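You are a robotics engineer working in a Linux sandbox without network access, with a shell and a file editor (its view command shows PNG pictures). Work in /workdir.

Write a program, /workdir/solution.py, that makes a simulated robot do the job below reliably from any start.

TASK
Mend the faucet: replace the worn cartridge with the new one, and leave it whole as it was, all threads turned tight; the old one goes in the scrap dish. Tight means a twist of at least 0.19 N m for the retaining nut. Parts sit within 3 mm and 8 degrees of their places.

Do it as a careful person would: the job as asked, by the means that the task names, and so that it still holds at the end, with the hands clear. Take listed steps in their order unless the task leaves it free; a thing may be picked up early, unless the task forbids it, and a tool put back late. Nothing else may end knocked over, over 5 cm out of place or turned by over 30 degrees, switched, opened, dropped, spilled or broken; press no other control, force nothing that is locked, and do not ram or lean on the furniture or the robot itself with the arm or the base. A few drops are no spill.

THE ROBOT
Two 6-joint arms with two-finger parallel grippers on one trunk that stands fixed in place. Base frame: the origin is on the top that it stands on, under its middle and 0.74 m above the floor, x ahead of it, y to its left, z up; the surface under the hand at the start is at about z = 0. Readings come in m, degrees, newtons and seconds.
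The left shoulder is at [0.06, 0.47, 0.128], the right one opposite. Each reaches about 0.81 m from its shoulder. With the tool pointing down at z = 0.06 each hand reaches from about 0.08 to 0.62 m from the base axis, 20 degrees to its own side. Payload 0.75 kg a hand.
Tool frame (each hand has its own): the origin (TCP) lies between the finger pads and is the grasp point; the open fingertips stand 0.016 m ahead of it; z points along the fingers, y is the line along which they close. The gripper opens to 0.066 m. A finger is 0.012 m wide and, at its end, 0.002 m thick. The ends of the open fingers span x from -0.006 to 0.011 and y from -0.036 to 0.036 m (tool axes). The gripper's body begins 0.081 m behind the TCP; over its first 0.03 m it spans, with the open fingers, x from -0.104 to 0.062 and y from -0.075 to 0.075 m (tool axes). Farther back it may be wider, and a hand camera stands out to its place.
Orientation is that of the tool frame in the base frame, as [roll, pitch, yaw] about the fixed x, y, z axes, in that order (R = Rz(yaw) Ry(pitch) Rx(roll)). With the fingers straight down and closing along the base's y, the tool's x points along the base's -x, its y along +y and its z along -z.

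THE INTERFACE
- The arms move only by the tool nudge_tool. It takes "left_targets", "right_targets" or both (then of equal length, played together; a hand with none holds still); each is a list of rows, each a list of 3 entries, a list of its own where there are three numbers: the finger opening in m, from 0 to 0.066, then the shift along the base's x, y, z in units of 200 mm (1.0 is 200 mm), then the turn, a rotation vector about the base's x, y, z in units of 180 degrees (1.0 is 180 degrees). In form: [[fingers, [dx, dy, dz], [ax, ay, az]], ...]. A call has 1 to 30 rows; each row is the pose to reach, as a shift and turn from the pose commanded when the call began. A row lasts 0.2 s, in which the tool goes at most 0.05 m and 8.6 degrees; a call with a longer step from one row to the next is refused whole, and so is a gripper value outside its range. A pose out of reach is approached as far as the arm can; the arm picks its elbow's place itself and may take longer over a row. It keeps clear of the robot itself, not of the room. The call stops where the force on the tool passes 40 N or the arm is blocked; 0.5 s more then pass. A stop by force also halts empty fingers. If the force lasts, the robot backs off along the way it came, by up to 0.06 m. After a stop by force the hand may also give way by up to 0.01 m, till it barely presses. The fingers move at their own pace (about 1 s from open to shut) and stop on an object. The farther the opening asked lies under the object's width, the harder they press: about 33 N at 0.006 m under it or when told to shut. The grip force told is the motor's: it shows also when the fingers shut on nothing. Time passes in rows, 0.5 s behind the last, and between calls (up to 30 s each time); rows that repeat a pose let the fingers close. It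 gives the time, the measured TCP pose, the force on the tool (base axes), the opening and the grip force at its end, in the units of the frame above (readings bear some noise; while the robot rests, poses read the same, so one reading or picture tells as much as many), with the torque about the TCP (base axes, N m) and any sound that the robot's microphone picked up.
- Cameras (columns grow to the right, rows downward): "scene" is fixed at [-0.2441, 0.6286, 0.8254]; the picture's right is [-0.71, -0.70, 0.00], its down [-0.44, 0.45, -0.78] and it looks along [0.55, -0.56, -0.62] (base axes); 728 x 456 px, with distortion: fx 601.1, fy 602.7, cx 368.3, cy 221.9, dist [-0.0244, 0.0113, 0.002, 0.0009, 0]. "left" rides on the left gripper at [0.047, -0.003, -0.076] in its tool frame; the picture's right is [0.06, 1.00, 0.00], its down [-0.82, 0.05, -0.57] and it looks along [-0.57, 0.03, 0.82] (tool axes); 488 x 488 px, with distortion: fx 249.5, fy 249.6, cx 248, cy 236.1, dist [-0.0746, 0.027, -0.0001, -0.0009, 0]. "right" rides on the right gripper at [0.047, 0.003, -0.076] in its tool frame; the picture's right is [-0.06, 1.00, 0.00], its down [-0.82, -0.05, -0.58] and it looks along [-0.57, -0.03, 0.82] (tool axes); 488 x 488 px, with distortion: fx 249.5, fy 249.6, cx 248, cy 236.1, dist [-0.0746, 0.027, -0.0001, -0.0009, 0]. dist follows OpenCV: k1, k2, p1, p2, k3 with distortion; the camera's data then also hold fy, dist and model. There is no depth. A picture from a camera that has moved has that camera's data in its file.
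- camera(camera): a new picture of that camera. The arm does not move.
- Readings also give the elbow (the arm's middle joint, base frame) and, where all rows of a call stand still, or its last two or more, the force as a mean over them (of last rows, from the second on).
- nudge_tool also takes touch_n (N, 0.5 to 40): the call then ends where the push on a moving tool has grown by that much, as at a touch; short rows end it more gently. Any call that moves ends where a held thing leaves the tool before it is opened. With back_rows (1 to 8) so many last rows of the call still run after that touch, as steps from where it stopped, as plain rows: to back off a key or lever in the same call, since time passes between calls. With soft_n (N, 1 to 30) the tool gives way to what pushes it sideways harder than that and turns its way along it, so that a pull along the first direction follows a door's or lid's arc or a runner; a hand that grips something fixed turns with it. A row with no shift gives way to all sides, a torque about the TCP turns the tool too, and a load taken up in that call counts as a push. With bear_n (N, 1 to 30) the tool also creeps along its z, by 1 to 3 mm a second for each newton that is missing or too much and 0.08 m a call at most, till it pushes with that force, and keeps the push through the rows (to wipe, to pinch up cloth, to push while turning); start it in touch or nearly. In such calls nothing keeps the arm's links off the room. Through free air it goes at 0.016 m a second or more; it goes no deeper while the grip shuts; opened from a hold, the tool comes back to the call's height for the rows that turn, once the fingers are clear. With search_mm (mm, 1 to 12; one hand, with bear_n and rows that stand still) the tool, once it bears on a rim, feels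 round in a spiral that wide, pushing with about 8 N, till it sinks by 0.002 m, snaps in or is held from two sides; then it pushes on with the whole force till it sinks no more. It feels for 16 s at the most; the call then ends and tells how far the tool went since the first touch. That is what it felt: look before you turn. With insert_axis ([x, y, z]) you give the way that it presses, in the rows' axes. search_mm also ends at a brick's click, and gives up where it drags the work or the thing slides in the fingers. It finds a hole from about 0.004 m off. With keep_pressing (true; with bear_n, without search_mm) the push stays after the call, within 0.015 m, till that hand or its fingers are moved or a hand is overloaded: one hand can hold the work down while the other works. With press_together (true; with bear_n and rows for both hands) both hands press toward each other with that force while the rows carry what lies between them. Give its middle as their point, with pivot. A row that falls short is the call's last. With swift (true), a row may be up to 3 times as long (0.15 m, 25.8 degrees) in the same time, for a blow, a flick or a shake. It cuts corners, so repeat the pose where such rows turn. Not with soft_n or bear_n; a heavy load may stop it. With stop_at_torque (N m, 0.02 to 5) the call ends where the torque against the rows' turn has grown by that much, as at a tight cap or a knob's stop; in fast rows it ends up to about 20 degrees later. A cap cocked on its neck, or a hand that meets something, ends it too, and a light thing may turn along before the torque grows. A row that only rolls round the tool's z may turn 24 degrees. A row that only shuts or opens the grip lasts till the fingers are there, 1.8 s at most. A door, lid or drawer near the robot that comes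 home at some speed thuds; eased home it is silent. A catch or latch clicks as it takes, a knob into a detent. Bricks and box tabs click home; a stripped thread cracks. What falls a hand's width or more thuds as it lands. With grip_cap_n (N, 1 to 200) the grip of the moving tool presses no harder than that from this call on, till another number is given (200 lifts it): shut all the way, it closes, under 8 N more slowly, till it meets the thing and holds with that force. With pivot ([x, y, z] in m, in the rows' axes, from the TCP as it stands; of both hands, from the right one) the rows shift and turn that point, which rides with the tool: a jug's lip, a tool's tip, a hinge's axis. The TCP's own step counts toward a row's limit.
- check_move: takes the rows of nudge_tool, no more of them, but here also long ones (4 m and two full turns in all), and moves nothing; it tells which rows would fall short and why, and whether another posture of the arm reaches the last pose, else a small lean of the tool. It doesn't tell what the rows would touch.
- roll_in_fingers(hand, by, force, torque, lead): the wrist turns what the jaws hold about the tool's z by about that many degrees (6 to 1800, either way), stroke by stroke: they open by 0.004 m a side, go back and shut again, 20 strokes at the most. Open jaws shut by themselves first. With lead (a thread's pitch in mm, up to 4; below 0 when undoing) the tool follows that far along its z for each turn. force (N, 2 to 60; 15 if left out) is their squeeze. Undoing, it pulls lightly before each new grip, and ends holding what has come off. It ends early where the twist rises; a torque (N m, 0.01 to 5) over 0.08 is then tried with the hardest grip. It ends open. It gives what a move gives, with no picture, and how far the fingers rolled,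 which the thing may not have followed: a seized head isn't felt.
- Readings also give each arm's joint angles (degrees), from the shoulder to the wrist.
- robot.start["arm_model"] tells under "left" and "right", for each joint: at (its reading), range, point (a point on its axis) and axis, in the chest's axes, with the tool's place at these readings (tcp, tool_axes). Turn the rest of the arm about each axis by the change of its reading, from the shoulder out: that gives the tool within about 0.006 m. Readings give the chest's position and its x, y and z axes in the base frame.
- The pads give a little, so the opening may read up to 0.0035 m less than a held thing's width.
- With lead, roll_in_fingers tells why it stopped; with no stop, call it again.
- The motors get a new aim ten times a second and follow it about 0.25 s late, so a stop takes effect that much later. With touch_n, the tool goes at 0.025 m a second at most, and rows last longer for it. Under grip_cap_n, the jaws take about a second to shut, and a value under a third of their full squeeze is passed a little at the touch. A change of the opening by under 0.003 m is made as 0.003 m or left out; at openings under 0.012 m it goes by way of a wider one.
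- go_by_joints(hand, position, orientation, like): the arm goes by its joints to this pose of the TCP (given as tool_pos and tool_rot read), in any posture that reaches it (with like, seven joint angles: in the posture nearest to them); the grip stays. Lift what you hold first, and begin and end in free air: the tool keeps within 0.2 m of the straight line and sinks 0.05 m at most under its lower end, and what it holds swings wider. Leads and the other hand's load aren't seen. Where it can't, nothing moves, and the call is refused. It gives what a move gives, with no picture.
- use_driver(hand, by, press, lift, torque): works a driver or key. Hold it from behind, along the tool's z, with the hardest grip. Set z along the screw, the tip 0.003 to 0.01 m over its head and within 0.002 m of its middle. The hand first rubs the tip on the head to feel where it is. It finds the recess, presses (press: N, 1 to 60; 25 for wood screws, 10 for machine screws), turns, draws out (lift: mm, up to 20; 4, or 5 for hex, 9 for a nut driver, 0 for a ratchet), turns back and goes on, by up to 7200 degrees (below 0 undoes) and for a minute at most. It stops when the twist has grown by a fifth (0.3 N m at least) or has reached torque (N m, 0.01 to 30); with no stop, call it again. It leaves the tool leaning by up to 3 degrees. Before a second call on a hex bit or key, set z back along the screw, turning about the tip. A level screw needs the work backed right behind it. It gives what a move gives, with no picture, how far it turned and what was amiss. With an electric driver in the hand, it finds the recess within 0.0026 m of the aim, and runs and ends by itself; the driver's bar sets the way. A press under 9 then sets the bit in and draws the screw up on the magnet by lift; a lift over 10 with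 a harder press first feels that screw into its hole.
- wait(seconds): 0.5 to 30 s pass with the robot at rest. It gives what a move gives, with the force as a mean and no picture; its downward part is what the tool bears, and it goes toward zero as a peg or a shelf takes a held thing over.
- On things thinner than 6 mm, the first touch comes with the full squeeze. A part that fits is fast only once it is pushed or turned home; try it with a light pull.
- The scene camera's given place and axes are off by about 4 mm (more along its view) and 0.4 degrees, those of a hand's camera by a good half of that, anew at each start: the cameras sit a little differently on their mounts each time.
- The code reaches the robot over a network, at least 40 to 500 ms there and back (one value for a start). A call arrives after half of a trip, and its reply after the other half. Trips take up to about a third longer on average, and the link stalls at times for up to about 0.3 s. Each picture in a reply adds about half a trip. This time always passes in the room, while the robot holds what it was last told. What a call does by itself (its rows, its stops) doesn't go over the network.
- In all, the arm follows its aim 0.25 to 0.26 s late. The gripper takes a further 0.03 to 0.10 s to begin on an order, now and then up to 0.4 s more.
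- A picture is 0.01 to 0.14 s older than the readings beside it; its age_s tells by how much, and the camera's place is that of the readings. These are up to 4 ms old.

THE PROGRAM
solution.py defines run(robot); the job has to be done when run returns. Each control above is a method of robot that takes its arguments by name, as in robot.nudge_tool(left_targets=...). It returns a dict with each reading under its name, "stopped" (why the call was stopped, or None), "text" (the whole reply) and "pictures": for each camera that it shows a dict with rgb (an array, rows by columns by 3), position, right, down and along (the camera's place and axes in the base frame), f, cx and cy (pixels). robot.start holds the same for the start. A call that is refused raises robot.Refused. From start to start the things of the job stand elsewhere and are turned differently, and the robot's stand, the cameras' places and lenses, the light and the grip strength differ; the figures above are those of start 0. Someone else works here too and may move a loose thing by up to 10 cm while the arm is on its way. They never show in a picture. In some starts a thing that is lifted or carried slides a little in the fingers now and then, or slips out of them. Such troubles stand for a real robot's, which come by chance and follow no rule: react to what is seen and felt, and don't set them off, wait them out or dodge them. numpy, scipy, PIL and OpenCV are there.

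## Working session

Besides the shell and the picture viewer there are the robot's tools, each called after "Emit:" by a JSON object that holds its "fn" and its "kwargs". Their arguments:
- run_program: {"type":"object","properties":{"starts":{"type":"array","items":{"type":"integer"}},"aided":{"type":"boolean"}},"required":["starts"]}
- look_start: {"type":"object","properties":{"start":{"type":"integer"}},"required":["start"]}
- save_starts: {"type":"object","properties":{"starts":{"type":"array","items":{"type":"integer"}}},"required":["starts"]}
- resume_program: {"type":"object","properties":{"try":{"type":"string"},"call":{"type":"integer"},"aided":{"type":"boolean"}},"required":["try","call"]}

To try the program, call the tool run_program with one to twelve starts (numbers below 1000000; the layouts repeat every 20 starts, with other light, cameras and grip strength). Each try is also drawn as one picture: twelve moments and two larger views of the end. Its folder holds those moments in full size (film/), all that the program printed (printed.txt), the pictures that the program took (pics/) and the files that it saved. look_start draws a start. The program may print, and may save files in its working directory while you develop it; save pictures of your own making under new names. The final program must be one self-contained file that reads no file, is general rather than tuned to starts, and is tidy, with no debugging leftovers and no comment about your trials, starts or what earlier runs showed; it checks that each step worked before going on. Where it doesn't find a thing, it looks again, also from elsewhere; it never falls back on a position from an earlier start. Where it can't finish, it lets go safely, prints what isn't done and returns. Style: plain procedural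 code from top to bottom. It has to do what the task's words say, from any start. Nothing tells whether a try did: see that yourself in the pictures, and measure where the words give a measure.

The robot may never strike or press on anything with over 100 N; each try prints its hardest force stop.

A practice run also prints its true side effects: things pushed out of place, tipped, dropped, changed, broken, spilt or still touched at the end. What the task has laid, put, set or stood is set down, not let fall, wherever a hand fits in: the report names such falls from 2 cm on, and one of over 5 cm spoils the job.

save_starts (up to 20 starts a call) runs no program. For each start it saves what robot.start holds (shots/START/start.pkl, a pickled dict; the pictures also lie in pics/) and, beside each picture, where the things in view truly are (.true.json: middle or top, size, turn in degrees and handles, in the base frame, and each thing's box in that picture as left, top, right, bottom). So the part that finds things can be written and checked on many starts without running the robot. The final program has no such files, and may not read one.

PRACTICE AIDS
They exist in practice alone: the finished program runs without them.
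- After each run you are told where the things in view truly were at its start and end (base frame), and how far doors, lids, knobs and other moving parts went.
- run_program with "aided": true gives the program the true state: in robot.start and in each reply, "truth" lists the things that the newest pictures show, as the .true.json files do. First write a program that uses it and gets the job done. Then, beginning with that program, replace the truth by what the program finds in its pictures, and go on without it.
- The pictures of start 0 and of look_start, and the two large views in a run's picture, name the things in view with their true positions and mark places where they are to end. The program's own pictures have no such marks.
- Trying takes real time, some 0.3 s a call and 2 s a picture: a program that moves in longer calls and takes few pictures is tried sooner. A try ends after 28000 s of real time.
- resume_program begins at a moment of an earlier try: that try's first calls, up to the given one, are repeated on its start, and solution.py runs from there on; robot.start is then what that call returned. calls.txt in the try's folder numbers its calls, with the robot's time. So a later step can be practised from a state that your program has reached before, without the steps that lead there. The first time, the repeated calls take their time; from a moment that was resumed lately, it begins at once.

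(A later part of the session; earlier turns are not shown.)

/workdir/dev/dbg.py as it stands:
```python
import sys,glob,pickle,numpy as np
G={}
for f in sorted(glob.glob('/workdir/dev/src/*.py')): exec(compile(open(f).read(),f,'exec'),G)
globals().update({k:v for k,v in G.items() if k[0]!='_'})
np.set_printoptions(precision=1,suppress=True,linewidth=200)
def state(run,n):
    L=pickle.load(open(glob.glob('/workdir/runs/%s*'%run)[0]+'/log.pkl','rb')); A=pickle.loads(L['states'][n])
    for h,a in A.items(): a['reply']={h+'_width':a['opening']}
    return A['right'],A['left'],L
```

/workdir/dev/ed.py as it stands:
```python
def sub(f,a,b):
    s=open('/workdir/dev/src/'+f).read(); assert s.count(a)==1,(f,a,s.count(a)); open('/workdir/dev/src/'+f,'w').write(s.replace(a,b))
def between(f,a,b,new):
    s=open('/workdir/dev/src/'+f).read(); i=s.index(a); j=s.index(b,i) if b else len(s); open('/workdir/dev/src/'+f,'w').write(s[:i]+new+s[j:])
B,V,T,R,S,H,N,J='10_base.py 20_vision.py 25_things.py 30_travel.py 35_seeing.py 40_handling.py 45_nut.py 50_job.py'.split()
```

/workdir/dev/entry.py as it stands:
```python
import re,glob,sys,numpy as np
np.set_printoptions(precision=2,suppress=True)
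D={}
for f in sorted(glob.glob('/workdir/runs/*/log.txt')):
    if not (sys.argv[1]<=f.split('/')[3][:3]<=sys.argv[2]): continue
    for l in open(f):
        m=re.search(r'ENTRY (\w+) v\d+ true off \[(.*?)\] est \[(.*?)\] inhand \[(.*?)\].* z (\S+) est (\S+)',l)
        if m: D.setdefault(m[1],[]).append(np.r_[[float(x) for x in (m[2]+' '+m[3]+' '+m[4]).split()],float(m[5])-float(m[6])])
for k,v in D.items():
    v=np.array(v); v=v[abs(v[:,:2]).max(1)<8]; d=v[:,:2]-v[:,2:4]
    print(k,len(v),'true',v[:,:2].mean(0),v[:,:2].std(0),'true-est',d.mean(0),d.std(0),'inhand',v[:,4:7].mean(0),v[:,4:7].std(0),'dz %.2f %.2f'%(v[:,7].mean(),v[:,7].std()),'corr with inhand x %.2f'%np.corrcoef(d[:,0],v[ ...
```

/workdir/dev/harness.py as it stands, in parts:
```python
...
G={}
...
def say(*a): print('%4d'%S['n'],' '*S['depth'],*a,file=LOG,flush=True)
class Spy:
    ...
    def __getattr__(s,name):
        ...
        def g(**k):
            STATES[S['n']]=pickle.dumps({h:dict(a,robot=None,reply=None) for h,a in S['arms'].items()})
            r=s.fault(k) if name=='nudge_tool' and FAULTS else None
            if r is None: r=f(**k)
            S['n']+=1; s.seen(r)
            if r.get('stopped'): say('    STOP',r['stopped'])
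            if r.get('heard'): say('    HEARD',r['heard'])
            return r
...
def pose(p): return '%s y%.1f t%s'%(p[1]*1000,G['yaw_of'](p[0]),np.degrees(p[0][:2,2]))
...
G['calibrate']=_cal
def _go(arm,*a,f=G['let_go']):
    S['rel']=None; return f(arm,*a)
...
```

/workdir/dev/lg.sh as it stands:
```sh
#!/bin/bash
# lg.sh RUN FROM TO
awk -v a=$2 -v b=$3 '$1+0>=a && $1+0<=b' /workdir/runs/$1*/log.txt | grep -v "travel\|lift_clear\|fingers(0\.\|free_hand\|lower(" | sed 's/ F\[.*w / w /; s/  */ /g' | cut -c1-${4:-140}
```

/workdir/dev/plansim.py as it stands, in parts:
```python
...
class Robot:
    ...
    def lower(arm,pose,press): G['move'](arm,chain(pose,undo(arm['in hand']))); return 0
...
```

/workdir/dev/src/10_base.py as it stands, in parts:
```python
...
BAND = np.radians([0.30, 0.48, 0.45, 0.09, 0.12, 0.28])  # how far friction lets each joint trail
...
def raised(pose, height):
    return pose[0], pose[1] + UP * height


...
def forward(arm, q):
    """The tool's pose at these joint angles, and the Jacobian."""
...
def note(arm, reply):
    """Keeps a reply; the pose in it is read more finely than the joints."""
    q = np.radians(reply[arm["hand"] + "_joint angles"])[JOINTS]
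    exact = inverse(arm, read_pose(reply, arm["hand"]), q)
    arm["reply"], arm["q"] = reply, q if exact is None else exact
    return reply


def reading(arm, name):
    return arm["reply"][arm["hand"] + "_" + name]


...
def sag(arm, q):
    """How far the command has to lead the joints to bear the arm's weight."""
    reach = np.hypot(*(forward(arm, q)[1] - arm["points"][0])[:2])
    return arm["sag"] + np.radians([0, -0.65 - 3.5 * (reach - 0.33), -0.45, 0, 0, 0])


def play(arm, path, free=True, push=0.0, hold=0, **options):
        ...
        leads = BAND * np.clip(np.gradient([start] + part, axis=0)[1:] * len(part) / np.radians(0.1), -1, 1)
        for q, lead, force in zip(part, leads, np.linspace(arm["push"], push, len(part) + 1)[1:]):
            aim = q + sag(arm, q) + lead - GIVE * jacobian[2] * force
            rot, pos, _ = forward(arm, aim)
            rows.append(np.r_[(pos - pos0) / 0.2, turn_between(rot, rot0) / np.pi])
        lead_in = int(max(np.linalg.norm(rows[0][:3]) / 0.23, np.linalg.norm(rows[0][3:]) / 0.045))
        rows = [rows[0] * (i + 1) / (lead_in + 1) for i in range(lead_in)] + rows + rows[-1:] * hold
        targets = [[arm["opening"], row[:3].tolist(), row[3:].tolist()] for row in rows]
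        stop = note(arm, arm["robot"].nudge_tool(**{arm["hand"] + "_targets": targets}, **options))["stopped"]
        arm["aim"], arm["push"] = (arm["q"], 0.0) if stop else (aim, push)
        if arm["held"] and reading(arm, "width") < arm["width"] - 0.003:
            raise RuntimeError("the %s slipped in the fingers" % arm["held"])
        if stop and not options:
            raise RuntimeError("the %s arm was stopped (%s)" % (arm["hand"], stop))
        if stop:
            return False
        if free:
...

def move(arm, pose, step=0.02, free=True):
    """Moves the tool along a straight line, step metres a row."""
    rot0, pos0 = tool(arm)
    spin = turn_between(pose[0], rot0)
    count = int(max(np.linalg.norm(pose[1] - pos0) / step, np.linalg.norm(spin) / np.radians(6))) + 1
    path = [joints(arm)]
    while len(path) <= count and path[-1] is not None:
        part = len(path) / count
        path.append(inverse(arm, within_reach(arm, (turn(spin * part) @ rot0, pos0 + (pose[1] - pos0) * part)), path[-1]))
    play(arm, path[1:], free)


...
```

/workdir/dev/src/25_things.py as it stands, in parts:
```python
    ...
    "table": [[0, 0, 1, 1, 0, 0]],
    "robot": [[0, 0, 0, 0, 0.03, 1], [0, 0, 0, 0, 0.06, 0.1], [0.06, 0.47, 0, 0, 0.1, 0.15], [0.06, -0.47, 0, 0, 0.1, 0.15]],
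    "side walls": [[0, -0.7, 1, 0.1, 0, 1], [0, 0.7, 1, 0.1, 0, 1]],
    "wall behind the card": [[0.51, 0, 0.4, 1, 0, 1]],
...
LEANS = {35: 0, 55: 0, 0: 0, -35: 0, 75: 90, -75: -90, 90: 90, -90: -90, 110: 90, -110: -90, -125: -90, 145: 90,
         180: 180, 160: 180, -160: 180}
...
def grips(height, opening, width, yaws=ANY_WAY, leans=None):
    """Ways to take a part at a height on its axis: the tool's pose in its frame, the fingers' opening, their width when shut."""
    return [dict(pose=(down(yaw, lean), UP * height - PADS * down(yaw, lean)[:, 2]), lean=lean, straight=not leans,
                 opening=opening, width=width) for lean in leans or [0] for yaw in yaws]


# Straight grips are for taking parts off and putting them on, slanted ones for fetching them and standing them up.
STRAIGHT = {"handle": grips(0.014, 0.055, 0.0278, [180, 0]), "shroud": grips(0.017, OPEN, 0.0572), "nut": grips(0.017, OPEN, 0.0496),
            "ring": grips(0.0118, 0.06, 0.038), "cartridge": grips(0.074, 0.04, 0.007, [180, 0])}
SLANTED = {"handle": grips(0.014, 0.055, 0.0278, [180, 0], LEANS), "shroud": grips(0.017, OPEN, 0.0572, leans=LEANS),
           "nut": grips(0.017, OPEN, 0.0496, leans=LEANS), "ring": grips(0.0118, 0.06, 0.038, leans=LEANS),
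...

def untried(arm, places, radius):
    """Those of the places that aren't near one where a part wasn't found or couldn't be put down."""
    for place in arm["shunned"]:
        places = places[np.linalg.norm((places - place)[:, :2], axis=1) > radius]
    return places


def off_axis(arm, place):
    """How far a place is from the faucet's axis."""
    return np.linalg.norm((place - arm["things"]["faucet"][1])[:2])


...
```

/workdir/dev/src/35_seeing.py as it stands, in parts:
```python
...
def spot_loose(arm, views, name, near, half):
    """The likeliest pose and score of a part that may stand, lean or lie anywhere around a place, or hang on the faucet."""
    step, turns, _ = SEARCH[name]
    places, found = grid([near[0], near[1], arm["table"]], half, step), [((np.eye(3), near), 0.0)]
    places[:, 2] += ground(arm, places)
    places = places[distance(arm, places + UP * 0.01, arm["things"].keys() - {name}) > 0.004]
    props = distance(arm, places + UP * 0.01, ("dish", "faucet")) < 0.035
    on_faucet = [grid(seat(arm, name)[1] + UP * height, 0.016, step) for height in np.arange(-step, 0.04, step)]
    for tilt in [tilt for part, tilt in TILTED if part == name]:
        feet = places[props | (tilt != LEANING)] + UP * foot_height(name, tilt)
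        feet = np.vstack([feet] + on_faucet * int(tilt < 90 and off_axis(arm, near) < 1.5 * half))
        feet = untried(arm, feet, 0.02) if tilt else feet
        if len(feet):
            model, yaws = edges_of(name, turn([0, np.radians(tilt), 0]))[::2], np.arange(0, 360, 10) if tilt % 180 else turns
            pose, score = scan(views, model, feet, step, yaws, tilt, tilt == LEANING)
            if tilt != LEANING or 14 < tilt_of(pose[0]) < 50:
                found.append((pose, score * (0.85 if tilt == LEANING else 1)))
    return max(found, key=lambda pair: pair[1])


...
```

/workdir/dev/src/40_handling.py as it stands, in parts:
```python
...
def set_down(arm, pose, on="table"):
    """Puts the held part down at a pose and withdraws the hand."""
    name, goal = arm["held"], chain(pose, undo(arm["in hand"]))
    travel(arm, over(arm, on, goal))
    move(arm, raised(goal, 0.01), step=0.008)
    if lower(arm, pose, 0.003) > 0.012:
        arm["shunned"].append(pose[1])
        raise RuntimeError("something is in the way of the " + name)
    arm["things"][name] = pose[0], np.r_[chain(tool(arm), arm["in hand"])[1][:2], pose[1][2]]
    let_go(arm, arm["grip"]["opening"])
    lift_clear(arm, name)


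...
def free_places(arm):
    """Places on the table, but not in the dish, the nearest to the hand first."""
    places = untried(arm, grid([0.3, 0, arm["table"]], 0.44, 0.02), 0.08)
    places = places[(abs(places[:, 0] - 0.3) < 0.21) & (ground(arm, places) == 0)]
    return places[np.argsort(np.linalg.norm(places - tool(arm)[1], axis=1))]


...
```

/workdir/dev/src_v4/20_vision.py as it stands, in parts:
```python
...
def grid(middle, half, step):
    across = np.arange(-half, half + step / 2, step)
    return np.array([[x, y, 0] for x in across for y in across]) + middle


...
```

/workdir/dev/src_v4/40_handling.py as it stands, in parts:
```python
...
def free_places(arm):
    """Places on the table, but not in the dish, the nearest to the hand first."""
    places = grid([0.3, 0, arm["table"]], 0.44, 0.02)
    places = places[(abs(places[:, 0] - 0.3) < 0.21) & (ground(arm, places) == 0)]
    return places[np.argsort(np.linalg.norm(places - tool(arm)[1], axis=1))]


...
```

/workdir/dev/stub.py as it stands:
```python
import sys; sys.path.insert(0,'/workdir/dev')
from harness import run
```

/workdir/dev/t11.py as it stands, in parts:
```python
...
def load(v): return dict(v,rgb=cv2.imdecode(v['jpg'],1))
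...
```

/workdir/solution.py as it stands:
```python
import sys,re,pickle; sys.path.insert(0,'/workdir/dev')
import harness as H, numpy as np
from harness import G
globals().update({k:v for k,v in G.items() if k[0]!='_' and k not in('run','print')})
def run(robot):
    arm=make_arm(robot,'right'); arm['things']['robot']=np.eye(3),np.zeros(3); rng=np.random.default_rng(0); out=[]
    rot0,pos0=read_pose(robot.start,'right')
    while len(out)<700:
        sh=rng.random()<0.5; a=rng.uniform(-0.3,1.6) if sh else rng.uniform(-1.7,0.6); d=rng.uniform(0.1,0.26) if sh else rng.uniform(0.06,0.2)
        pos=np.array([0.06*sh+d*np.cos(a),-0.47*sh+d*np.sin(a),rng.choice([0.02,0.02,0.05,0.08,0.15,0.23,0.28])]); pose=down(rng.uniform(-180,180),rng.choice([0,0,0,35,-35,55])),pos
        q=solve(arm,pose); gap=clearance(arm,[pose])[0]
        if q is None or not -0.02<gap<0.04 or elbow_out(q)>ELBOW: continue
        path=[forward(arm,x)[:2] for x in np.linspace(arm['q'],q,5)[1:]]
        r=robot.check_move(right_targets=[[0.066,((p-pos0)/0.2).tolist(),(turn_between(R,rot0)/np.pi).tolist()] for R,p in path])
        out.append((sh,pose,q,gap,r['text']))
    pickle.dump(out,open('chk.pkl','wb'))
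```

```bash
cd /workdir; tail -22 runs/042_start140/printed.txt | cut -c1-700; cat runs/042_start140/solution.py | tail -22
```

```text
0.2 110 [ 20. -13. 149.  -0.  44. -90.] every row is in reach
0.2 -70 [ 20. -13. 149.   0.  44.  90.] every row is in reach
0.2 180 [  20.  -13.  149.   -0.   44. -160.] every row is in reach
clock: 511.6
left_tool_pos: [0.2965, 0.4165, 0.2791]
left_tool_rot: [-179.0, -0.5, -177.6]
left_ft_force: [0.8, -0.5, 0.5]
left_moment: [0.02, 0.04, -0.01]
left_width: 0.0546
left_grip_force: 0.0
left_joint angles: [11.8, -21.1, 0.0, 101.7, 1.2, 99.8, 14.4]
left_elbow: [0.0081, 0.481, 0.429]
right_tool_pos: [0.2054, -0.4076, 0.0449]
right_tool_rot: [178.0, 2.0, -125.4]
right_ft_force: [1.1, 0.1, 5.5]
right_moment: [-0.1, 0.14, 0.14]
right_width: 0.0601
right_grip_force: 0.1
right_joint angles: [19.7, -27.5, 0.0, 153.7, 3.4, 53.4, -37.0]
right_elbow: [-0.0208, -0.499, 0.422]
right hand out of r
['stopped', 'text', 'clock', 'left_tool_pos', 'left_tool_rot', 'left_ft_force', 'left_moment', 'left_width', 'left_grip_force', 'left_joint angles', 'left_elbow', 'right_tool_pos', 'right_tool_rot', 'right_ft_force', 'right_moment', 'right_width', 'right_grip_force', 'right_joint angles', 'right_elbow', 'right hand out of reach, approached as far as the arm can', "right joints allow a turn about the tool's z of", 'chest position', 'chest axes', 'pictures']
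import sys; sys.path.insert(0,'/workdir/dev')
import harness as H, numpy as np
from harness import G
globals().update({k:v for k,v in G.items() if k[0]!='_' and k not in('run','print')})
def run(robot):
    right,left=H.restore(robot,'041_start140',262)
    def chk(pose):
        rot0,pos0,_=forward(right,right['aim'])
        up=[0.066,[0,0,0.8],[0,0,0]]
        over=[0.066,((pose[1]-pos0)/0.2*[1,1,0]+[0,0,0.8]).tolist(),(turn_between(pose[0],rot0)/np.pi).tolist()]
        r=robot.check_move(right_targets=[up,over,[0.066,((pose[1]-pos0)/0.2).tolist(),over[2]]]); return r
    first=True
    for d in (0.14,0.16,0.18,0.2):
        for yaw in (20,110,-70,180):
            pose=down(yaw),np.array([0.06+d*np.cos(0.35),-0.47+d*np.sin(0.35),0.018]); q=solve(right,pose); r=chk(pose)
            if first: print(r.keys()); first=False
            print(d,yaw,None if q is None else np.degrees(q).round(),r['text'][:230])
    move(right,raised(tool(right),-0.03),step=0.008); print(right['reply']['text'][:600]); print([k for k in right['reply']])
```

```bash
cd /workdir/dev; cat t16.py; python - <<'E'
import pickle,glob,numpy as np
np.set_printoptions(precision=1,suppress=True,linewidth=200)
for r in sorted(glob.glob('/workdir/runs/04[01]*')):
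    L=pickle.load(open(r+'/log.pkl','rb')); log=open(r+'/log.txt').read().splitlines()
    stop=min([int(l.split()[0]) for l in log if 'STOP' in l]+[999])
    s=np.degrees([pickle.loads(v)['right']['sag'] for n,v in L['states'].items() if n<stop and 'right' in pickle.loads(v)])
    print(r[-12:],stop,s.min(0),s.max(0))
E
```

```text
from dbg import *
np.set_printoptions(precision=2,suppress=True)
for d in sorted(sum([glob.glob('/workdir/runs/%s*'%r) for r in sys.argv[1:]],[])):
    L=pickle.load(open(d+'/log.pkl','rb')); N=sorted(L['states']); A={n:pickle.loads(L['states'][n]).get('right') for n in N}
    S=np.degrees([A[n]['sag'] for n in N if A[n]]); print(d[-12:],'max',abs(S).max(0),'end',S[-1])
    if '141' in d[-3:]:
        for n in N[20::14]: print('   ',n,np.degrees(A[n]['sag']),'q',np.degrees(A[n]['q']).round())
040_start132 347 [-0.2 -0.4 -0.6 -0.1 -0.1 -0.3] [0.2 0.3 0.1 0.3 0.4 0.4]
040_start133 348 [-0.1 -0.3 -0.6 -0.2 -0.5 -0.2] [0.3 0.4 0.6 0.2 0.4 0.4]
040_start134 359 [-0.2 -0.4 -0.7 -0.2 -0.5 -0.2] [0.3 0.5 0.2 0.3 0.3 0.3]
040_start135 329 [-0.2 -0.3 -0.5 -0.3 -0.4 -0.3] [0.2 0.3 0.  0.2 0.2 0.4]
040_start136 344 [-0.3 -0.3 -1.2 -0.3 -0.4 -0.4] [0.2 0.7 0.3 0.2 0.4 0.3]
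040_start137 356 [-0.4 -0.8 -0.9 -0.3 -0.4 -0.5] [0.  0.5 0.7 0.4 0.5 0.3]
041_start138 337 [-0.2 -0.5 -1.1 -0.2 -0.3 -0.4] [0.4 0.7 0.3 0.3 0.6 0.4]
041_start139 331 [-0.1 -0.3 -0.7 -0.2 -0.5 -0.3] [0.2 0.4 0.3 0.2 0.3 0.4]
041_start140 284 [-0.2 -1.3 -0.5 -0.9 -7.7 -0.3] [1.6 1.5 8.7 0.5 0.3 1.1]
041_start141 350 [-0.4 -0.4 -0.4 -0.2 -0.4 -0.4] [0.2 0.4 0.1 0.3 0.2 0.2]
041_start142 325 [-0.2 -0.2 -0.5 -0.2 -0.2 -0.4] [0.2 0.4 0.1 0.3 0.3 0.2]
041_start143 289 [-0.2 -0.4 -1.1 -0.1 -0.2 -0.2] [0.2 0.6 0.2 0.2 0.5 0.2]
```

```bash
cd /workdir/dev; cp -r src src_v5; cat > e1.py <<'E'
from ed import *
sub(H,'''    move(arm, raised(goal, 0.01), step=0.008)
    if lower(arm, pose, 0.003) > 0.012:
        arm["shunned"].append(pose[1])
        raise RuntimeError("something is in the way of the " + name)
''','''    move(arm, raised(goal, 0.01), step=0.008, free=False)
    lower(arm, pose, 0.003)
''')
sub(H,'places = untried(arm, grid([0.3, 0, arm["table"]], 0.44, 0.02), 0.08)','places = grid([0.3, 0, arm["table"]], 0.44, 0.02)')
between(T,'def untried','def off_axis','')
sub(S,'''        feet = untried(arm, feet, 0.02) if tilt else feet
''','''        for place in arm["shunned"] * (tilt != 0):
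            feet = feet[np.linalg.norm((feet - place)[:, :2], axis=1) > 0.02]
''')
between(B,'''        stop = note(arm, arm["robot"].nudge_tool(**{arm["hand"] + "_targets": targets}, **options))["stopped"]''','def move(','''        reply = note(arm, arm["robot"].nudge_tool(**{arm["hand"] + "_targets": targets}, **options))
        stop, short = reply["stopped"], "out of reach" in reply["text"]
        arm["aim"], arm["push"] = (arm["q"] + sag(arm, arm["q"]), 0.0) if stop or short else (aim, push)
        if arm["held"] and reading(arm, "width") < arm["width"] - 0.003:
            raise RuntimeError("the %s slipped in the fingers" % arm["held"])
        if stop and options:
            return False
        if stop or free and np.linalg.norm(forward(arm, arm["q"])[1] - forward(arm, q)[1]) > 0.025:
            raise RuntimeError("the %s arm was stopped (%s)" % (arm["hand"], stop or "it falls short"))
        if free and not short:
            went, slack = arm["q"] - start, aim - arm["q"] - sag(arm, arm["q"])
            slid = (went * lead > 0) & (abs(went) > np.radians(0.15))
            change = np.where(slid, 0.4 * (slack - lead), 0.7 * (slack - np.clip(slack, -BAND, BAND)))
            lag = arm["sag"] + np.clip(change, -0.015, 0.015)
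            arm["sag"] = np.clip(lag, -0.02, 0.02)
            arm["aim"] = aim - lag + arm["sag"]
    return True


''')
sub(T,'''    "robot": [[0, 0, 0, 0, 0.03, 1], [0, 0, 0, 0, 0.06, 0.1], [0.06, 0.47, 0, 0, 0.1, 0.15], [0.06, -0.47, 0, 0, 0.1, 0.15]],
''','''    "robot": [[0, 0, 0, 0, 0.03, 1], [0, 0, 0, 0, 0.06, 0.1]]
             + [[0.06, y, 0, 0, radius, top] for y in (0.47, -0.47) for radius, top in [(0.125, 0.08), (0.1, 0.15)]],
''')
sub(T,'"handle": grips(0.014, 0.055, 0.0278, [180, 0]),','"handle": grips(0.014, 0.055, 0.029, [180, 0]),')
sub(T,'grips(0.014, 0.055, 0.0278, [180, 0], LEANS)','grips(0.014, 0.055, 0.029, [180, 0], LEANS)')
E
PYTHONPATH=. python e1.py
python - <<'E'
s=open('/workdir/dev/harness.py').read()
s=s.replace("""            if r.get('heard')""","""            if 'out of reach' in r.get('text',''): say('    SHORT',r['text'][r['text'].index('out of reach'):][:200].replace('\\n',' '))
            if r.get('heard')""")
s=s.replace("def _go(arm","""def _play(arm,path,free=True,*a,f=G['play'],**k):
    r=f(arm,path,free,*a,**k); m=np.linalg.norm(G['tool'](arm)[1]-G['forward'](arm,path[-1])[1])
    if free and m>0.008: say('    MISS %.1f'%(1000*m))
    return r
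G['play']=_play
def _go(arm""")
open('/workdir/dev/harness.py','w').write(s)
E
export OMP_NUM_THREADS=1; time python plansim.py 0 1 2>&1 | tail -25; cp stub.py ../solution.py
```

```text
0 0  worst 24 to take the ring 6s
1 0  worst 29 over the dish 7s
2 0  worst 20 to take the shroud 6s
3 0  worst 29 over the dish 3s
4 0  worst 28 to take the nut 4s
5 0  worst 28 to take the shroud 5s
6 0  worst 29 over the dish 5s
7 0  worst 27 to put the cartridge down 6s
8 0  worst 25 to put the cartridge down 7s
9 0  worst 18 to put the cartridge down 9s
10 0  worst 25 to take the nut 6s
11 0  worst 27 to take the nut 6s
12 0  worst 20 to take the nut 6s
13 0  worst 28 to put the cartridge down 7s
14 0  worst 29 over the dish 4s
15 0  worst 11 for the ring 9s
16 0  worst 24 to take the nut 4s
17 0  worst 24 to put the cartridge down 6s
18 0  worst 29 over the dish 9s
19 0  worst 29 over the dish 5s
real	2m0.300s
user	1m59.359s
sys	0m0.264s
```

Emit:
{"fn": "run_program", "kwargs": {"starts": [140,141,143,144,145,146], "aided": true}}

```text
start 140: the program ran to its end; ended at 808 s after 422 calls; force stops 0; side effects: none; picture: runs/044_start140/film.png
truly, at the start (base frame, m): faucet body middle [0.183, -0.034, 0.065], turned -61.0 degrees; new cartridge middle [0.241, 0.24, 0.042], turned -70.0 degrees; chrome shroud middle [0.207, -0.078, 0.143], turned -61.0 degrees; faucet handle middle [0.193, -0.053, 0.189], turned -61.0 degrees; scrap dish top [0.297, -0.31, 0.004], turned -110.0 degrees; scrap dish middle [0.297, -0.31, 0.014], turned -110.0 degrees; faucet leaflet middle [0.505, -0.005, 0.133], turned -93.0 degrees
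truly, at the end (base frame, m): faucet body middle [0.183, -0.034, 0.065], turned -61.0 degrees; new cartridge middle [0.207, -0.078, 0.147], turned -61.0 degrees; chrome shroud middle [0.207, -0.077, 0.143], turned -60.0 degrees; retaining nut middle [0.207, -0.078, 0.14], turned -4.0 degrees; faucet handle middle [0.193, -0.053, 0.189], turned -61.0 degrees; worn cartridge middle [0.296, -0.312, 0.046], turned -147.0 degrees; scrap dish top [0.297, -0.31, 0.004], turned -110.0 degrees; scrap dish middle [0.297, -0.31, 0.014], turned -110.0 degrees
The faucet is mended.
calls 422 real 490 s

start 141: the program ran to its end; ended at 831 s after 489 calls; force stops 0; side effects: none; picture: runs/044_start141/film.png
truly, at the start (base frame, m): faucet body middle [0.2, -0.093, 0.065], turned -45.0 degrees; new cartridge middle [0.275, 0.202, 0.042], turned -104.0 degrees; chrome shroud middle [0.236, -0.128, 0.143], turned -45.0 degrees; faucet handle middle [0.215, -0.108, 0.189], turned -45.0 degrees; scrap dish top [0.263, -0.327, 0.004], turned -77.0 degrees; scrap dish middle [0.263, -0.327, 0.014], turned -77.0 degrees
truly, at the end (base frame, m): faucet body middle [0.2, -0.093, 0.065], turned -45.0 degrees; new cartridge middle [0.235, -0.129, 0.147], turned -44.0 degrees; chrome shroud middle [0.236, -0.128, 0.143], turned -41.0 degrees; retaining nut middle [0.235, -0.129, 0.14], turned 74.0 degrees; faucet handle middle [0.215, -0.109, 0.189], turned -44.0 degrees; worn cartridge middle [0.266, -0.328, 0.046], turned -144.0 degrees; scrap dish top [0.263, -0.327, 0.004], turned -77.0 degrees; scrap dish middle [0.263, -0.327, 0.014], turned -77.0 degrees
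Mishap: the nut slipped in the fingers.
Mishap: the nut slipped in the fingers.
The faucet is mended.
calls 489 real 516 s

start 143: the program ran to its end; ended at 724 s after 445 calls; force stops 0; side effects: none; picture: runs/044_start143/film.png
truly, at the start (base frame, m): faucet body middle [0.236, 0.026, 0.065], turned -69.0 degrees; new cartridge middle [0.349, 0.214, 0.042], turned -100.0 degrees; chrome shroud middle [0.253, -0.021, 0.143], turned -69.0 degrees; faucet handle middle [0.243, 0.006, 0.189], turned -69.0 degrees; worn cartridge middle [0.253, -0.021, 0.147], turned -69.0 degrees; scrap dish top [0.358, -0.317, 0.004], turned -75.0 degrees; scrap dish middle [0.358, -0.317, 0.014], turned -75.0 degrees; faucet leaflet middle [0.6, -0.022, 0.133], turned -91.0 degrees
truly, at the end (base frame, m): faucet body middle [0.236, 0.026, 0.065], turned -69.0 degrees; new cartridge middle [0.253, -0.02, 0.147], turned -69.0 degrees; chrome shroud middle [0.253, -0.02, 0.143], turned -70.0 degrees; faucet handle middle [0.243, 0.006, 0.189], turned -70.0 degrees; worn cartridge middle [0.359, -0.317, 0.046], turned -153.0 degrees; scrap dish top [0.358, -0.317, 0.004], turned -75.0 degrees; scrap dish middle [0.358, -0.317, 0.014], turned -75.0 degrees
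The faucet is mended.
calls 445 real 452 s

start 144: the program ran to its end; ended at 783 s after 441 calls; force stops 0; side effects: none; picture: runs/044_start144/film.png
truly, at the start (base frame, m): faucet body middle [0.224, 0.029, 0.065], turned -162.0 degrees; new cartridge middle [0.253, 0.204, 0.042], turned -69.0 degrees; chrome shroud middle [0.177, 0.014, 0.143], turned -162.0 degrees; faucet handle middle [0.204, 0.022, 0.189], turned -162.0 degrees; worn cartridge middle [0.177, 0.014, 0.147], turned -162.0 degrees; scrap dish top [0.282, -0.329, 0.004], turned -91.0 degrees; scrap dish middle [0.282, -0.329, 0.014], turned -91.0 degrees; faucet leaflet middle [0.515, -0.004, 0.133], turned -88.0 degrees
truly, at the end (base frame, m): faucet body middle [0.224, 0.029, 0.065], turned -162.0 degrees; new cartridge middle [0.176, 0.014, 0.147], turned -162.0 degrees; chrome shroud middle [0.177, 0.014, 0.143], turned -162.0 degrees; faucet handle middle [0.204, 0.022, 0.189], turned -162.0 degrees; worn cartridge middle [0.283, -0.33, 0.046], turned -147.0 degrees; scrap dish top [0.282, -0.329, 0.004], turned -91.0 degrees; scrap dish middle [0.282, -0.329, 0.014], turned -91.0 degrees
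The faucet is mended.
calls 441 real 495 s

start 145: the program ran to its end; ended at 694 s after 419 calls; force stops 0; side effects: none; picture: runs/044_start145/film.png
truly, at the start (base frame, m): faucet body middle [0.2, -0.072, 0.065], turned -69.0 degrees; new cartridge middle [0.281, 0.153, 0.042], turned -69.0 degrees; chrome shroud middle [0.219, -0.118, 0.143], turned -69.0 degrees; faucet handle middle [0.208, -0.091, 0.189], turned -69.0 degrees; worn cartridge middle [0.219, -0.118, 0.147], turned -69.0 degrees; scrap dish top [0.259, -0.388, 0.004], turned -70.0 degrees; scrap dish middle [0.259, -0.388, 0.014], turned -70.0 degrees; faucet leaflet middle [0.49, -0.059, 0.133], turned -95.0 degrees
truly, at the end (base frame, m): faucet body middle [0.2, -0.072, 0.065], turned -69.0 degrees; new cartridge middle [0.219, -0.118, 0.147], turned -69.0 degrees; pressure ring middle [0.219, -0.118, 0.149], turned -69.0 degrees; chrome shroud middle [0.219, -0.118, 0.143], turned -69.0 degrees; faucet handle middle [0.208, -0.091, 0.189], turned -68.0 degrees; worn cartridge middle [0.261, -0.386, 0.046], turned -157.0 degrees; scrap dish top [0.259, -0.388, 0.004], turned -70.0 degrees; scrap dish middle [0.259, -0.388, 0.014], turned -70.0 degrees
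The faucet is mended.
calls 419 real 448 s

start 146: the program ran to its end; ended at 767 s after 430 calls; force stops 0; side effects: none; picture: runs/044_start146/film.png
truly, at the start (base frame, m): faucet body middle [0.164, -0.033, 0.065], turned -105.0 degrees; new cartridge middle [0.307, 0.22, 0.042], turned -76.0 degrees; chrome shroud middle [0.151, -0.081, 0.143], turned -105.0 degrees; faucet handle middle [0.158, -0.053, 0.189], turned -105.0 degrees; worn cartridge middle [0.151, -0.081, 0.147], turned -105.0 degrees; scrap dish top [0.312, -0.345, 0.004], turned -109.0 degrees; scrap dish middle [0.312, -0.345, 0.014], turned -109.0 degrees
truly, at the end (base frame, m): faucet body middle [0.164, -0.033, 0.065], turned -105.0 degrees; new cartridge middle [0.15, -0.081, 0.147], turned -105.0 degrees; pressure ring middle [0.15, -0.081, 0.149], turned -104.0 degrees; chrome shroud middle [0.15, -0.081, 0.143], turned -105.0 degrees; retaining nut middle [0.151, -0.081, 0.14], turned -48.0 degrees; faucet handle middle [0.158, -0.053, 0.189], turned -105.0 degrees; worn cartridge middle [0.311, -0.346, 0.046], turned -154.0 degrees; scrap dish top [0.312, -0.345, 0.004], turned -109.0 degrees; scrap dish middle [0.312, -0.345, 0.014], turned -109.0 degrees
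The faucet is mended.
calls 430 real 442 s
```

```bash
cd /workdir; grep -H "MISS\|SHORT\|SLID\|!!" runs/044*/log.txt | cut -c1-170; cd dev; python t16.py 044 | grep max; python entry.py 44 44 2>&1 | tail -40
```

```text
runs/044_start140/log.txt:  81         H chrome shroud below TCP 4.6 tilt 0 z 0.0 w 58.3 SLID
runs/044_start140/log.txt: 229        MISS 8.4
runs/044_start140/log.txt: 413  !! The faucet is mended.
runs/044_start141/log.txt:  77         H chrome shroud below TCP 8.4 tilt 0 z 0.22 w 58.0 SLID
runs/044_start141/log.txt: 142  !! Mishap: the nut slipped in the fingers.
runs/044_start141/log.txt: 173  !! Mishap: the nut slipped in the fingers.
runs/044_start141/log.txt: 277        MISS 8.1
runs/044_start141/log.txt: 479  !! The faucet is mended.
runs/044_start143/log.txt: 217        H new cartridge below TCP 11.6 tilt 1 z 0.001 w 22.6 SLID
runs/044_start143/log.txt: 436  !! The faucet is mended.
runs/044_start144/log.txt: 294        H retaining nut below TCP 10.5 tilt 3 z 0.126 w 49.6 SLID
runs/044_start144/log.txt: 432  !! The faucet is mended.
runs/044_start145/log.txt: 168         H pressure ring below TCP 17.0 tilt 1 z 0.204 w 37.7 SLID
runs/044_start145/log.txt: 261        H pressure ring below TCP 14.5 tilt 1 z 0.215 w 37.7 SLID
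runs/044_start145/log.txt: 410  !! The faucet is mended.
runs/044_start146/log.txt: 421  !! The faucet is mended.
044_start140 max [0.23 0.57 1.15 0.37 0.96 1.15] end [-0.08  0.4  -0.73  0.31  0.56  0.82]
044_start141 max [1.   0.87 1.15 1.15 1.15 1.15] end [ 0.32 -0.18  0.42 -0.24 -1.15  1.15]
044_start143 max [0.18 0.79 1.15 0.3  1.15 1.08] end [ 0.08  0.79 -1.15  0.29  1.15  0.81]
044_start144 max [0.28 0.69 1.15 0.48 0.79 0.93] end [-0.15  0.21 -0.82  0.21  0.43  0.82]
044_start145 max [0.24 0.35 1.09 0.32 0.87 0.99] end [-0.03  0.28 -0.86  0.26  0.48  0.81]
044_start146 max [0.32 0.53 1.15 0.86 1.15 0.69] end [-0.32  0.53 -1.11  0.74  0.72  0.32]
```

```bash
cd /workdir; grep -n "!!" runs/044_start141/log.txt; N=$(grep "!!" runs/044_start141/log.txt | head -1 | awk '{print $1}'); dev/lg.sh 044_start141 $((N-14)) $((N+75)) | grep -v "scan#" | head -90
```

```text
105: 142  !! Mishap: the nut slipped in the fingers.
140: 173  !! Mishap: the nut slipped in the fingers.
420: 479  !! The faucet is mended.
 129 settle([ 224. -124. 148.] y89.7 t[0. 0.]) -> [ 224.4 -123.6 148. ] y89.9 t[0.1 0.1] w 65.6
 130 fingers(0) -> 0.0504 [ 224.1 -123.9 147.9] y89.6 t[ 0.1 -0. ] w 50.4
 131 T retaining nut [0.236, -0.128, 0.144] -176.0 0 [0.127, 0.16]
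 131 roll(-0.6109) -> True [ 224.2 -123.9 148.6] y-80.5 t[0.1 0.1] w 50.4
 135 settle([ 224.2 -123.9 148.8] y89.6 t[0. 0.]) -> [ 224.4 -123.7 149. ] y89.6 t[0.2 0.1] w 66.0
 136 fingers(0) -> 0.0504 [ 224.2 -124.4 148.8] y89.5 t[ 0. -0.1] w 50.4
 137 T retaining nut [0.236, -0.128, 0.144] 14.0 0 [0.127, 0.161]
 137 roll(-0.6109) -> True [ 224. -124.1 149.6] y-80.5 t[-0. 0.] w 50.4
 138 fingers(0) -> 0.0504 [ 224. -124.1 149.6] y-80.4 t[-0. 0.] w 50.4
 139 T retaining nut [0.235, -0.129, 0.154] 14.0 1 [0.136, 0.171]
 140 fingers(0) -> 0.0504 [ 223.5 -124.7 159. ] y-80.3 t[-0.4 -0.6] w 50.4
 141 fit#21 v[30] 80 1.02 [ 223.7 -124.2 135.4] y-44.0 t[0. 0.] d [-0.4 0. -0.1] 0.0
 142 T pressure ring [0.235, -0.129, 0.149] -47.0 0 [0.145, 0.153]
 142 H retaining nut below TCP 49.4 tilt 0 z 0.128 w 12.0 
 142 T worn cartridge [0.235, -0.128, 0.147] -47.0 0 [0.105, 0.189]
 142 STOP stopped in row 7 (right hand): the held thing left the tool; the commanded pose is now the measured one
 142 !! Mishap: the nut slipped in the fingers.
 145 search(nut) right
 153 take_off(nut) right
 153 pick(nut) right
 156 fit#27 v[35] 48 1.08 [ 225.2 -125.7 -1. ] y-44.1 t[0. 0.] d [ 1.1 -1. 0. ] 0.1
 156 fit#28 v[35] 136 1.00 [ 224.4 -125.1 -1. ] y-44.1 t[0. 0.] d [ 0.3 -0.4 0. ] 0.0
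 156 SIGHT faucet ['nut'] 1 True 1.04
 159 fit#29 v[35, 36] 48 0.99 [ 225.2 -125.7 -1. ] y-44.1 t[0. 0.] d [ 0.8 -0.6 0. ] -0.0
 159 fit#30 v[35, 36] 136 0.85 [ 224.1 -125.2 -1.1] y-44.1 t[0. 0.] d [-0.3 -0.1 -0.1] 0.0
 159 SIGHT faucet ['nut'] 2 True 0.81
 164 settle([ 224.1 -125.2 149.5] y-44.1 t[0. 0.]) -> [ 224. -125. 152.1] y-44.3 t[-0.2 0.3] w 66.0
 164 unscrew() right
 165 fingers(0) -> 0.05 [ 225.1 -125.2 152.4] y-44.2 t[0.1 0.2] w 50.0
 166 T retaining nut [0.235, -0.129, 0.152] 17.0 0 [0.136, 0.169]
 167 T retaining nut [0.236, -0.128, 0.153] 17.0 0 [0.136, 0.17]
 167 fingers(0) -> 0.05 [ 225.3 -125.4 161.5] y-44.3 t[ 0. -0.2] w 50.0
 168 fit#31 v[37] 80 0.97 [ 224.3 -124.9 136. ] y-44.1 t[0. 0.] d [0.2 0.3 1.3] 0.0
 169 H retaining nut below TCP 7.7 tilt 1 z 0.207 w 50.0 
 169 park() right
 169 set_down([ 380. -400. -1.] y132.5 t[0. 0.]) right
 173 T retaining nut [0.388, -0.394, 0.017] 162.0 0 [0.0, 0.033]
 173 STOP stopped in row 5 (right hand): the held thing left the tool; the commanded pose is now the measured one
 173 HEARD thud
 173 !! Mishap: the nut slipped in the fingers.
 176 search(nut) right
 184 take_off(nut) right
 184 pick(nut) right
 188 fit#36 v[42] 80 1.28 [ 380.4 -388.7 -1. ] y0.0 t[0. 0.] d [-0.1 0.4 0. ] 0.0
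 188 SIGHT nut 1 True 1.28
 191 fit#37 v[42, 43] 80 1.30 [ 380.6 -389.2 0.8] y0.0 t[0. 0.] d [ 0.2 -0.5 1.8] 0.0
 191 SIGHT nut 2 True 1.30
 193 settle([ 380.6 -389.2 23.8] y-30.0 t[0. 0.]) -> [ 380.6 -389.1 23.6] y-29.7 t[-0.5 -0.1] w 66.0
 194 T retaining nut [0.389, -0.392, 0.017] 163.0 0 [0.0, 0.034]
 194 fingers(0) -> 0.0496 [ 381.2 -387.7 24.6] y-29.3 t[-0.3 0.3] w 49.6
 195 fit#38 v[44] 80 1.35 [ 380.8 -387.9 0.8] y0.0 t[0. 0.] d [0.2 1.3 0. ] 0.0
 196 H retaining nut below TCP 7.4 tilt 0 z 0.03 w 49.6 
 196 park() right
 196 set_down([ 380. -400. -1.] y161.7 t[0. 0.]) right
 206 fit#39 v[45] 80 1.15 [ 382.9 -402. -1. ] y161.7 t[0. 0.] d [ 0.8 -1.9 0. ] 0.0
 206 SIGHT nut 1 True 1.15
 206 take_off(ring) right
 206 pick(ring) right
 210 fit#40 v[46] 48 1.14 [ 224.9 -126.4 -1.1] y-44.3 t[0. 0.] d [ 0.8 -1.2 0. ] -0.2
 210 fit#41 v[46] 136 0.73 [ 223.5 -125.9 -1.1] y-44.3 t[0. 0.] d [-0.6 -0.7 0. ] 0.0
 210 SIGHT faucet ['ring'] 1 True 0.74
 213 fit#42 v[46, 47] 48 1.12 [ 224.9 -126.4 -1.1] y-44.3 t[0. 0.] d [ 1.4 -0.5 0. ] -0.0
 213 fit#43 v[46, 47] 136 0.73 [ 223.4 -125.8 -1.7] y-44.3 t[0. 0.] d [-0.1 0.1 -0.6] -0.0
 213 SIGHT faucet ['ring'] 2 True 0.76
 214 settle([ 223.4 -125.8 161.1] y-44.3 t[0. 0.]) -> [ 224. -125.9 159.7] y-44.6 t[-0.2 -0. ] w 59.6
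 215 fingers(0) -> 0.038 [ 223.8 -125.9 159.6] y-44.6 t[-0.3 0. ] w 38.0
 216 fit#44 v[48] 80 0.73 [ 222.7 -125.2 142.9] y-44.3 t[0. 0.] d [-0.7 0.6 -0.4] -0.0
 217 H pressure ring below TCP 10.5 tilt 0 z 0.207 w 38.0 
 217 park() right
 217 set_down([ 480. -320. -1.] y-40.1 t[0. 0.]) right
```

```bash
cd /workdir/dev; python - <<'E'
import pickle,glob,numpy as np
np.set_printoptions(precision=2,suppress=True,linewidth=200)
for r in ['/workdir/runs/044_start145','/workdir/runs/044_start146']:
    L=pickle.load(open(r+'/log.pkl','rb')); log=open(r+'/log.txt').read().splitlines()
    stops=[int(l.split()[0]) for l in log if 'STOP' in l]; print(stops,[l for l in log if 'STOP' in l])
    last=None
    for n,v in L['states'].items():
        a=pickle.loads(v).get('right')
        if a and n>stops[0]-6 and (last is None or abs(a['sag']-last).max()>0.002 or n in stops) and n<stops[0]+45: print(n,np.degrees(a['sag']),'aim-q',np.degrees(a['aim']-a['q']),np.degrees(a['q']).round()); last=a['sag']
E
```

```text
[343] [' 343        STOP stopped in row 19 (right hand): the torque grew by the amount asked; the commanded pose is now the measured one']
338 [ 0.07 -0.01 -0.28  0.04  0.24 -0.12] aim-q [ 0.07 -0.86 -0.73  0.04  0.24 -0.12] [ 67.   8.  96.  -4.  76. 154.]
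340 [ 0.1   0.02 -0.42 -0.02  0.24 -0.12] aim-q [-0.16 -1.2  -0.62 -0.03  0.12 -0.41] [ 67.   8.  97.  -3.  76. -29.]
343 [ 0.1   0.02 -0.36 -0.08  0.24 -0.08] aim-q [ 0.1  -0.83 -0.81 -0.08  0.24 -0.08] [67.  8. 96. -4. 77. 88.]
350 [ 0.04  0.11 -0.64 -0.16  0.38  0.47] aim-q [-0.06 -0.23 -1.96 -0.28  0.71  1.02] [67.  6. 84. -4. 91. 94.]
352 [ 0.01  0.08 -0.59 -0.18  0.32  0.64] aim-q [-0.34 -0.99 -0.52 -0.12  0.11  0.61] [ 49.  -9. 102.  -3.  88.  88.]
353 [ 0.14 -0.02 -0.46 -0.18  0.18  0.61] aim-q [ 0.12 -0.25 -0.27 -0.25 -0.14  0.85] [ 49.  -1. 123.  -3.  59.  89.]
356 [ 0.11 -0.2  -0.28 -0.05  0.07  0.63] aim-q [-0.08 -0.46 -0.06  0.13 -0.18  0.8 ] [ 49.   5. 127.  -4.  49.  89.]
358 [ 0.11 -0.32 -0.28 -0.11  0.02  0.63] aim-q [ 0.09 -1.4  -0.85 -0.12  0.06  0.85] [ 49.   5. 127.  -3.  49.  89.]
360 [ 0.11 -0.33 -0.28 -0.1   0.14  0.63] aim-q [ 0.12 -0.83 -0.76 -0.11  0.33  0.73] [ 49.   5. 127.  -3.  49.  89.]
364 [ 0.11 -0.23 -0.41 -0.16  0.17  0.81] aim-q [-0.02 -1.1  -1.48 -0.25  0.27  1.16] [ 49.  -9. 100.  -3.  91.  88.]
365 [ 0.08  0.05 -0.66 -0.01  0.39  0.76] aim-q [ 0.34  0.06 -1.94  0.11  0.83  0.41] [ 72.   7.  80.  -4.  93. -65.]
366 [ 0.05  0.22 -0.82  0.18  0.44  0.63] aim-q [ 0.31  0.06 -1.96  0.36  0.63  0.14] [ 72.   8.  79.  -4.  93. -71.]
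368 [ 0.06  0.2  -0.97  0.16  0.69  0.7 ] aim-q [-0.24 -1.16 -1.2   0.23  0.95  0.52] [ 67.   6.  82.  -4.  92. -76.]
380 [ 0.06  0.25 -1.05  0.15  0.71  0.99] aim-q [-0.08 -0.3  -2.08  0.18  0.86  1.01] [ 67.   6.  84.  -4.  90. -77.]
382 [ 0.02  0.31 -0.94  0.07  0.7   0.83] aim-q [ 0.27 -0.67 -0.77  0.03  0.56  0.32] [  83.   -8.  100.   -3.   88. -121.]
383 [ 0.14  0.15 -0.71  0.13  0.59  0.81] aim-q [ 0.06 -0.19 -0.36  0.14  0.32  0.5 ] [  82.   -0.  121.   -4.   60. -121.]
385 [ 0.05  0.09 -0.69  0.13  0.71  0.66] aim-q [ 0.2  -1.06 -0.66  0.22  0.76  0.32] [  83.   -0.  122.   -4.   60. -121.]
[348] [' 348        STOP stopped in row 19 (right hand): the torque grew by the amount asked; the commanded pose is now the measured one']
343 [-0.08 -0.16 -0.41  0.08  0.13 -0.25] aim-q [-0.08 -1.04 -0.86  0.09  0.13 -0.16] [ 76.  10.  93.  -0.  80. 154.]
345 [-0.12 -0.16 -0.42  0.09  0.13 -0.11] aim-q [ 0.12 -0.85 -0.43  0.    0.01 -0.18] [ 76.  10.  93.  -0.  79. -29.]
348 [-0.12 -0.15 -0.42  0.1   0.03 -0.13] aim-q [-0.12 -1.03 -0.87  0.1   0.03 -0.13] [76. 10. 93.  0. 79. 88.]
354 [-0.12 -0.13 -0.57  0.1   0.06  0.14] aim-q [-0.19 -0.52 -1.71  0.09  0.21  0.53] [76.  9. 80. -0. 94. 94.]
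356 [-0.17  0.2  -0.81  0.22  0.76  0.18] aim-q [-0.54 -0.15 -1.18  0.32  1.18 -0.03] [ 67. -18. 109.  -1.  94. -61.]
357 [-0.03  0.09 -0.9   0.19  0.88  0.38] aim-q [-0.11  0.04 -1.04  0.24  0.95  0.65] [ 66. -11. 134.  -0.  59. -61.]
359 [ 0.01  0.12 -1.13  0.23  1.15  0.44] aim-q [ 0.37 -0.67 -2.13  0.22  1.43  0.81] [ 67. -11. 134.  -1.  59. -61.]
367 [-0.07  0.03 -1.03  0.29  1.01  0.39] aim-q [-0.12 -0.89 -1.87  0.34  1.08  0.17] [ 67.  -8. 135.  -1.  56. -60.]
368 [-0.07  0.34 -1.15  0.29  1.15  0.55] aim-q [-0.22  0.59 -2.48  0.34  1.49  0.52] [ 67. -18. 108.  -1.  96. -61.]
369 [-0.23  0.49 -1.15  0.41  1.09  0.66] aim-q [-0.16  0.19 -2.47  0.68  1.13  1.11] [ 77.  17.  66.  -1. 100.   0.]
371 [-0.23  0.33 -1.03  0.61  0.96  0.69] aim-q [-0.53 -1.27 -0.86  0.78  0.65  1.01] [76.  9. 78. -1. 96.  0.]
374 [-0.23  0.37 -1.1   0.61  0.71  0.63] aim-q [-0.23 -0.5  -1.51  0.55  0.52  0.63] [76.  9. 87. -0. 86.  1.]
375 [-0.23  0.37 -1.1   0.61  0.88  0.63] aim-q [-0.23 -0.57 -1.49  0.55  1.    0.63] [76.  9. 87. -0. 86.  1.]
386 [-0.23  0.37 -1.11  0.59  0.93  0.45] aim-q [-0.26 -0.18 -2.03  0.49  1.1   0.33] [76.  9. 80. -0. 94.  1.]
388 [-0.27  0.13 -0.71  0.61  0.43  0.57] aim-q [-0.63 -1.47 -0.11  0.54 -0.44  1.03] [57.  3. 87. -0. 93. 61.]
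389 [-0.27  0.05 -0.44  0.68  0.11  0.32] aim-q [-0.51 -0.36 -0.04  0.8  -0.5   0.23] [ 57.   9. 108.  -0.  65.  62.]
391 [-0.27 -0.11 -0.33  0.71  0.02  0.24] aim-q [-0.28 -1.42 -0.16  0.81 -0.23 -0.17] [ 57.   9. 108.  -0.  65.  61.]
392 [-0.27 -0.17 -0.12  0.71 -0.16  0.1 ] aim-q [-0.41 -0.56  0.2   0.79 -0.54 -0.23] [ 57.  15. 113.  -0.  55.  61.]
```

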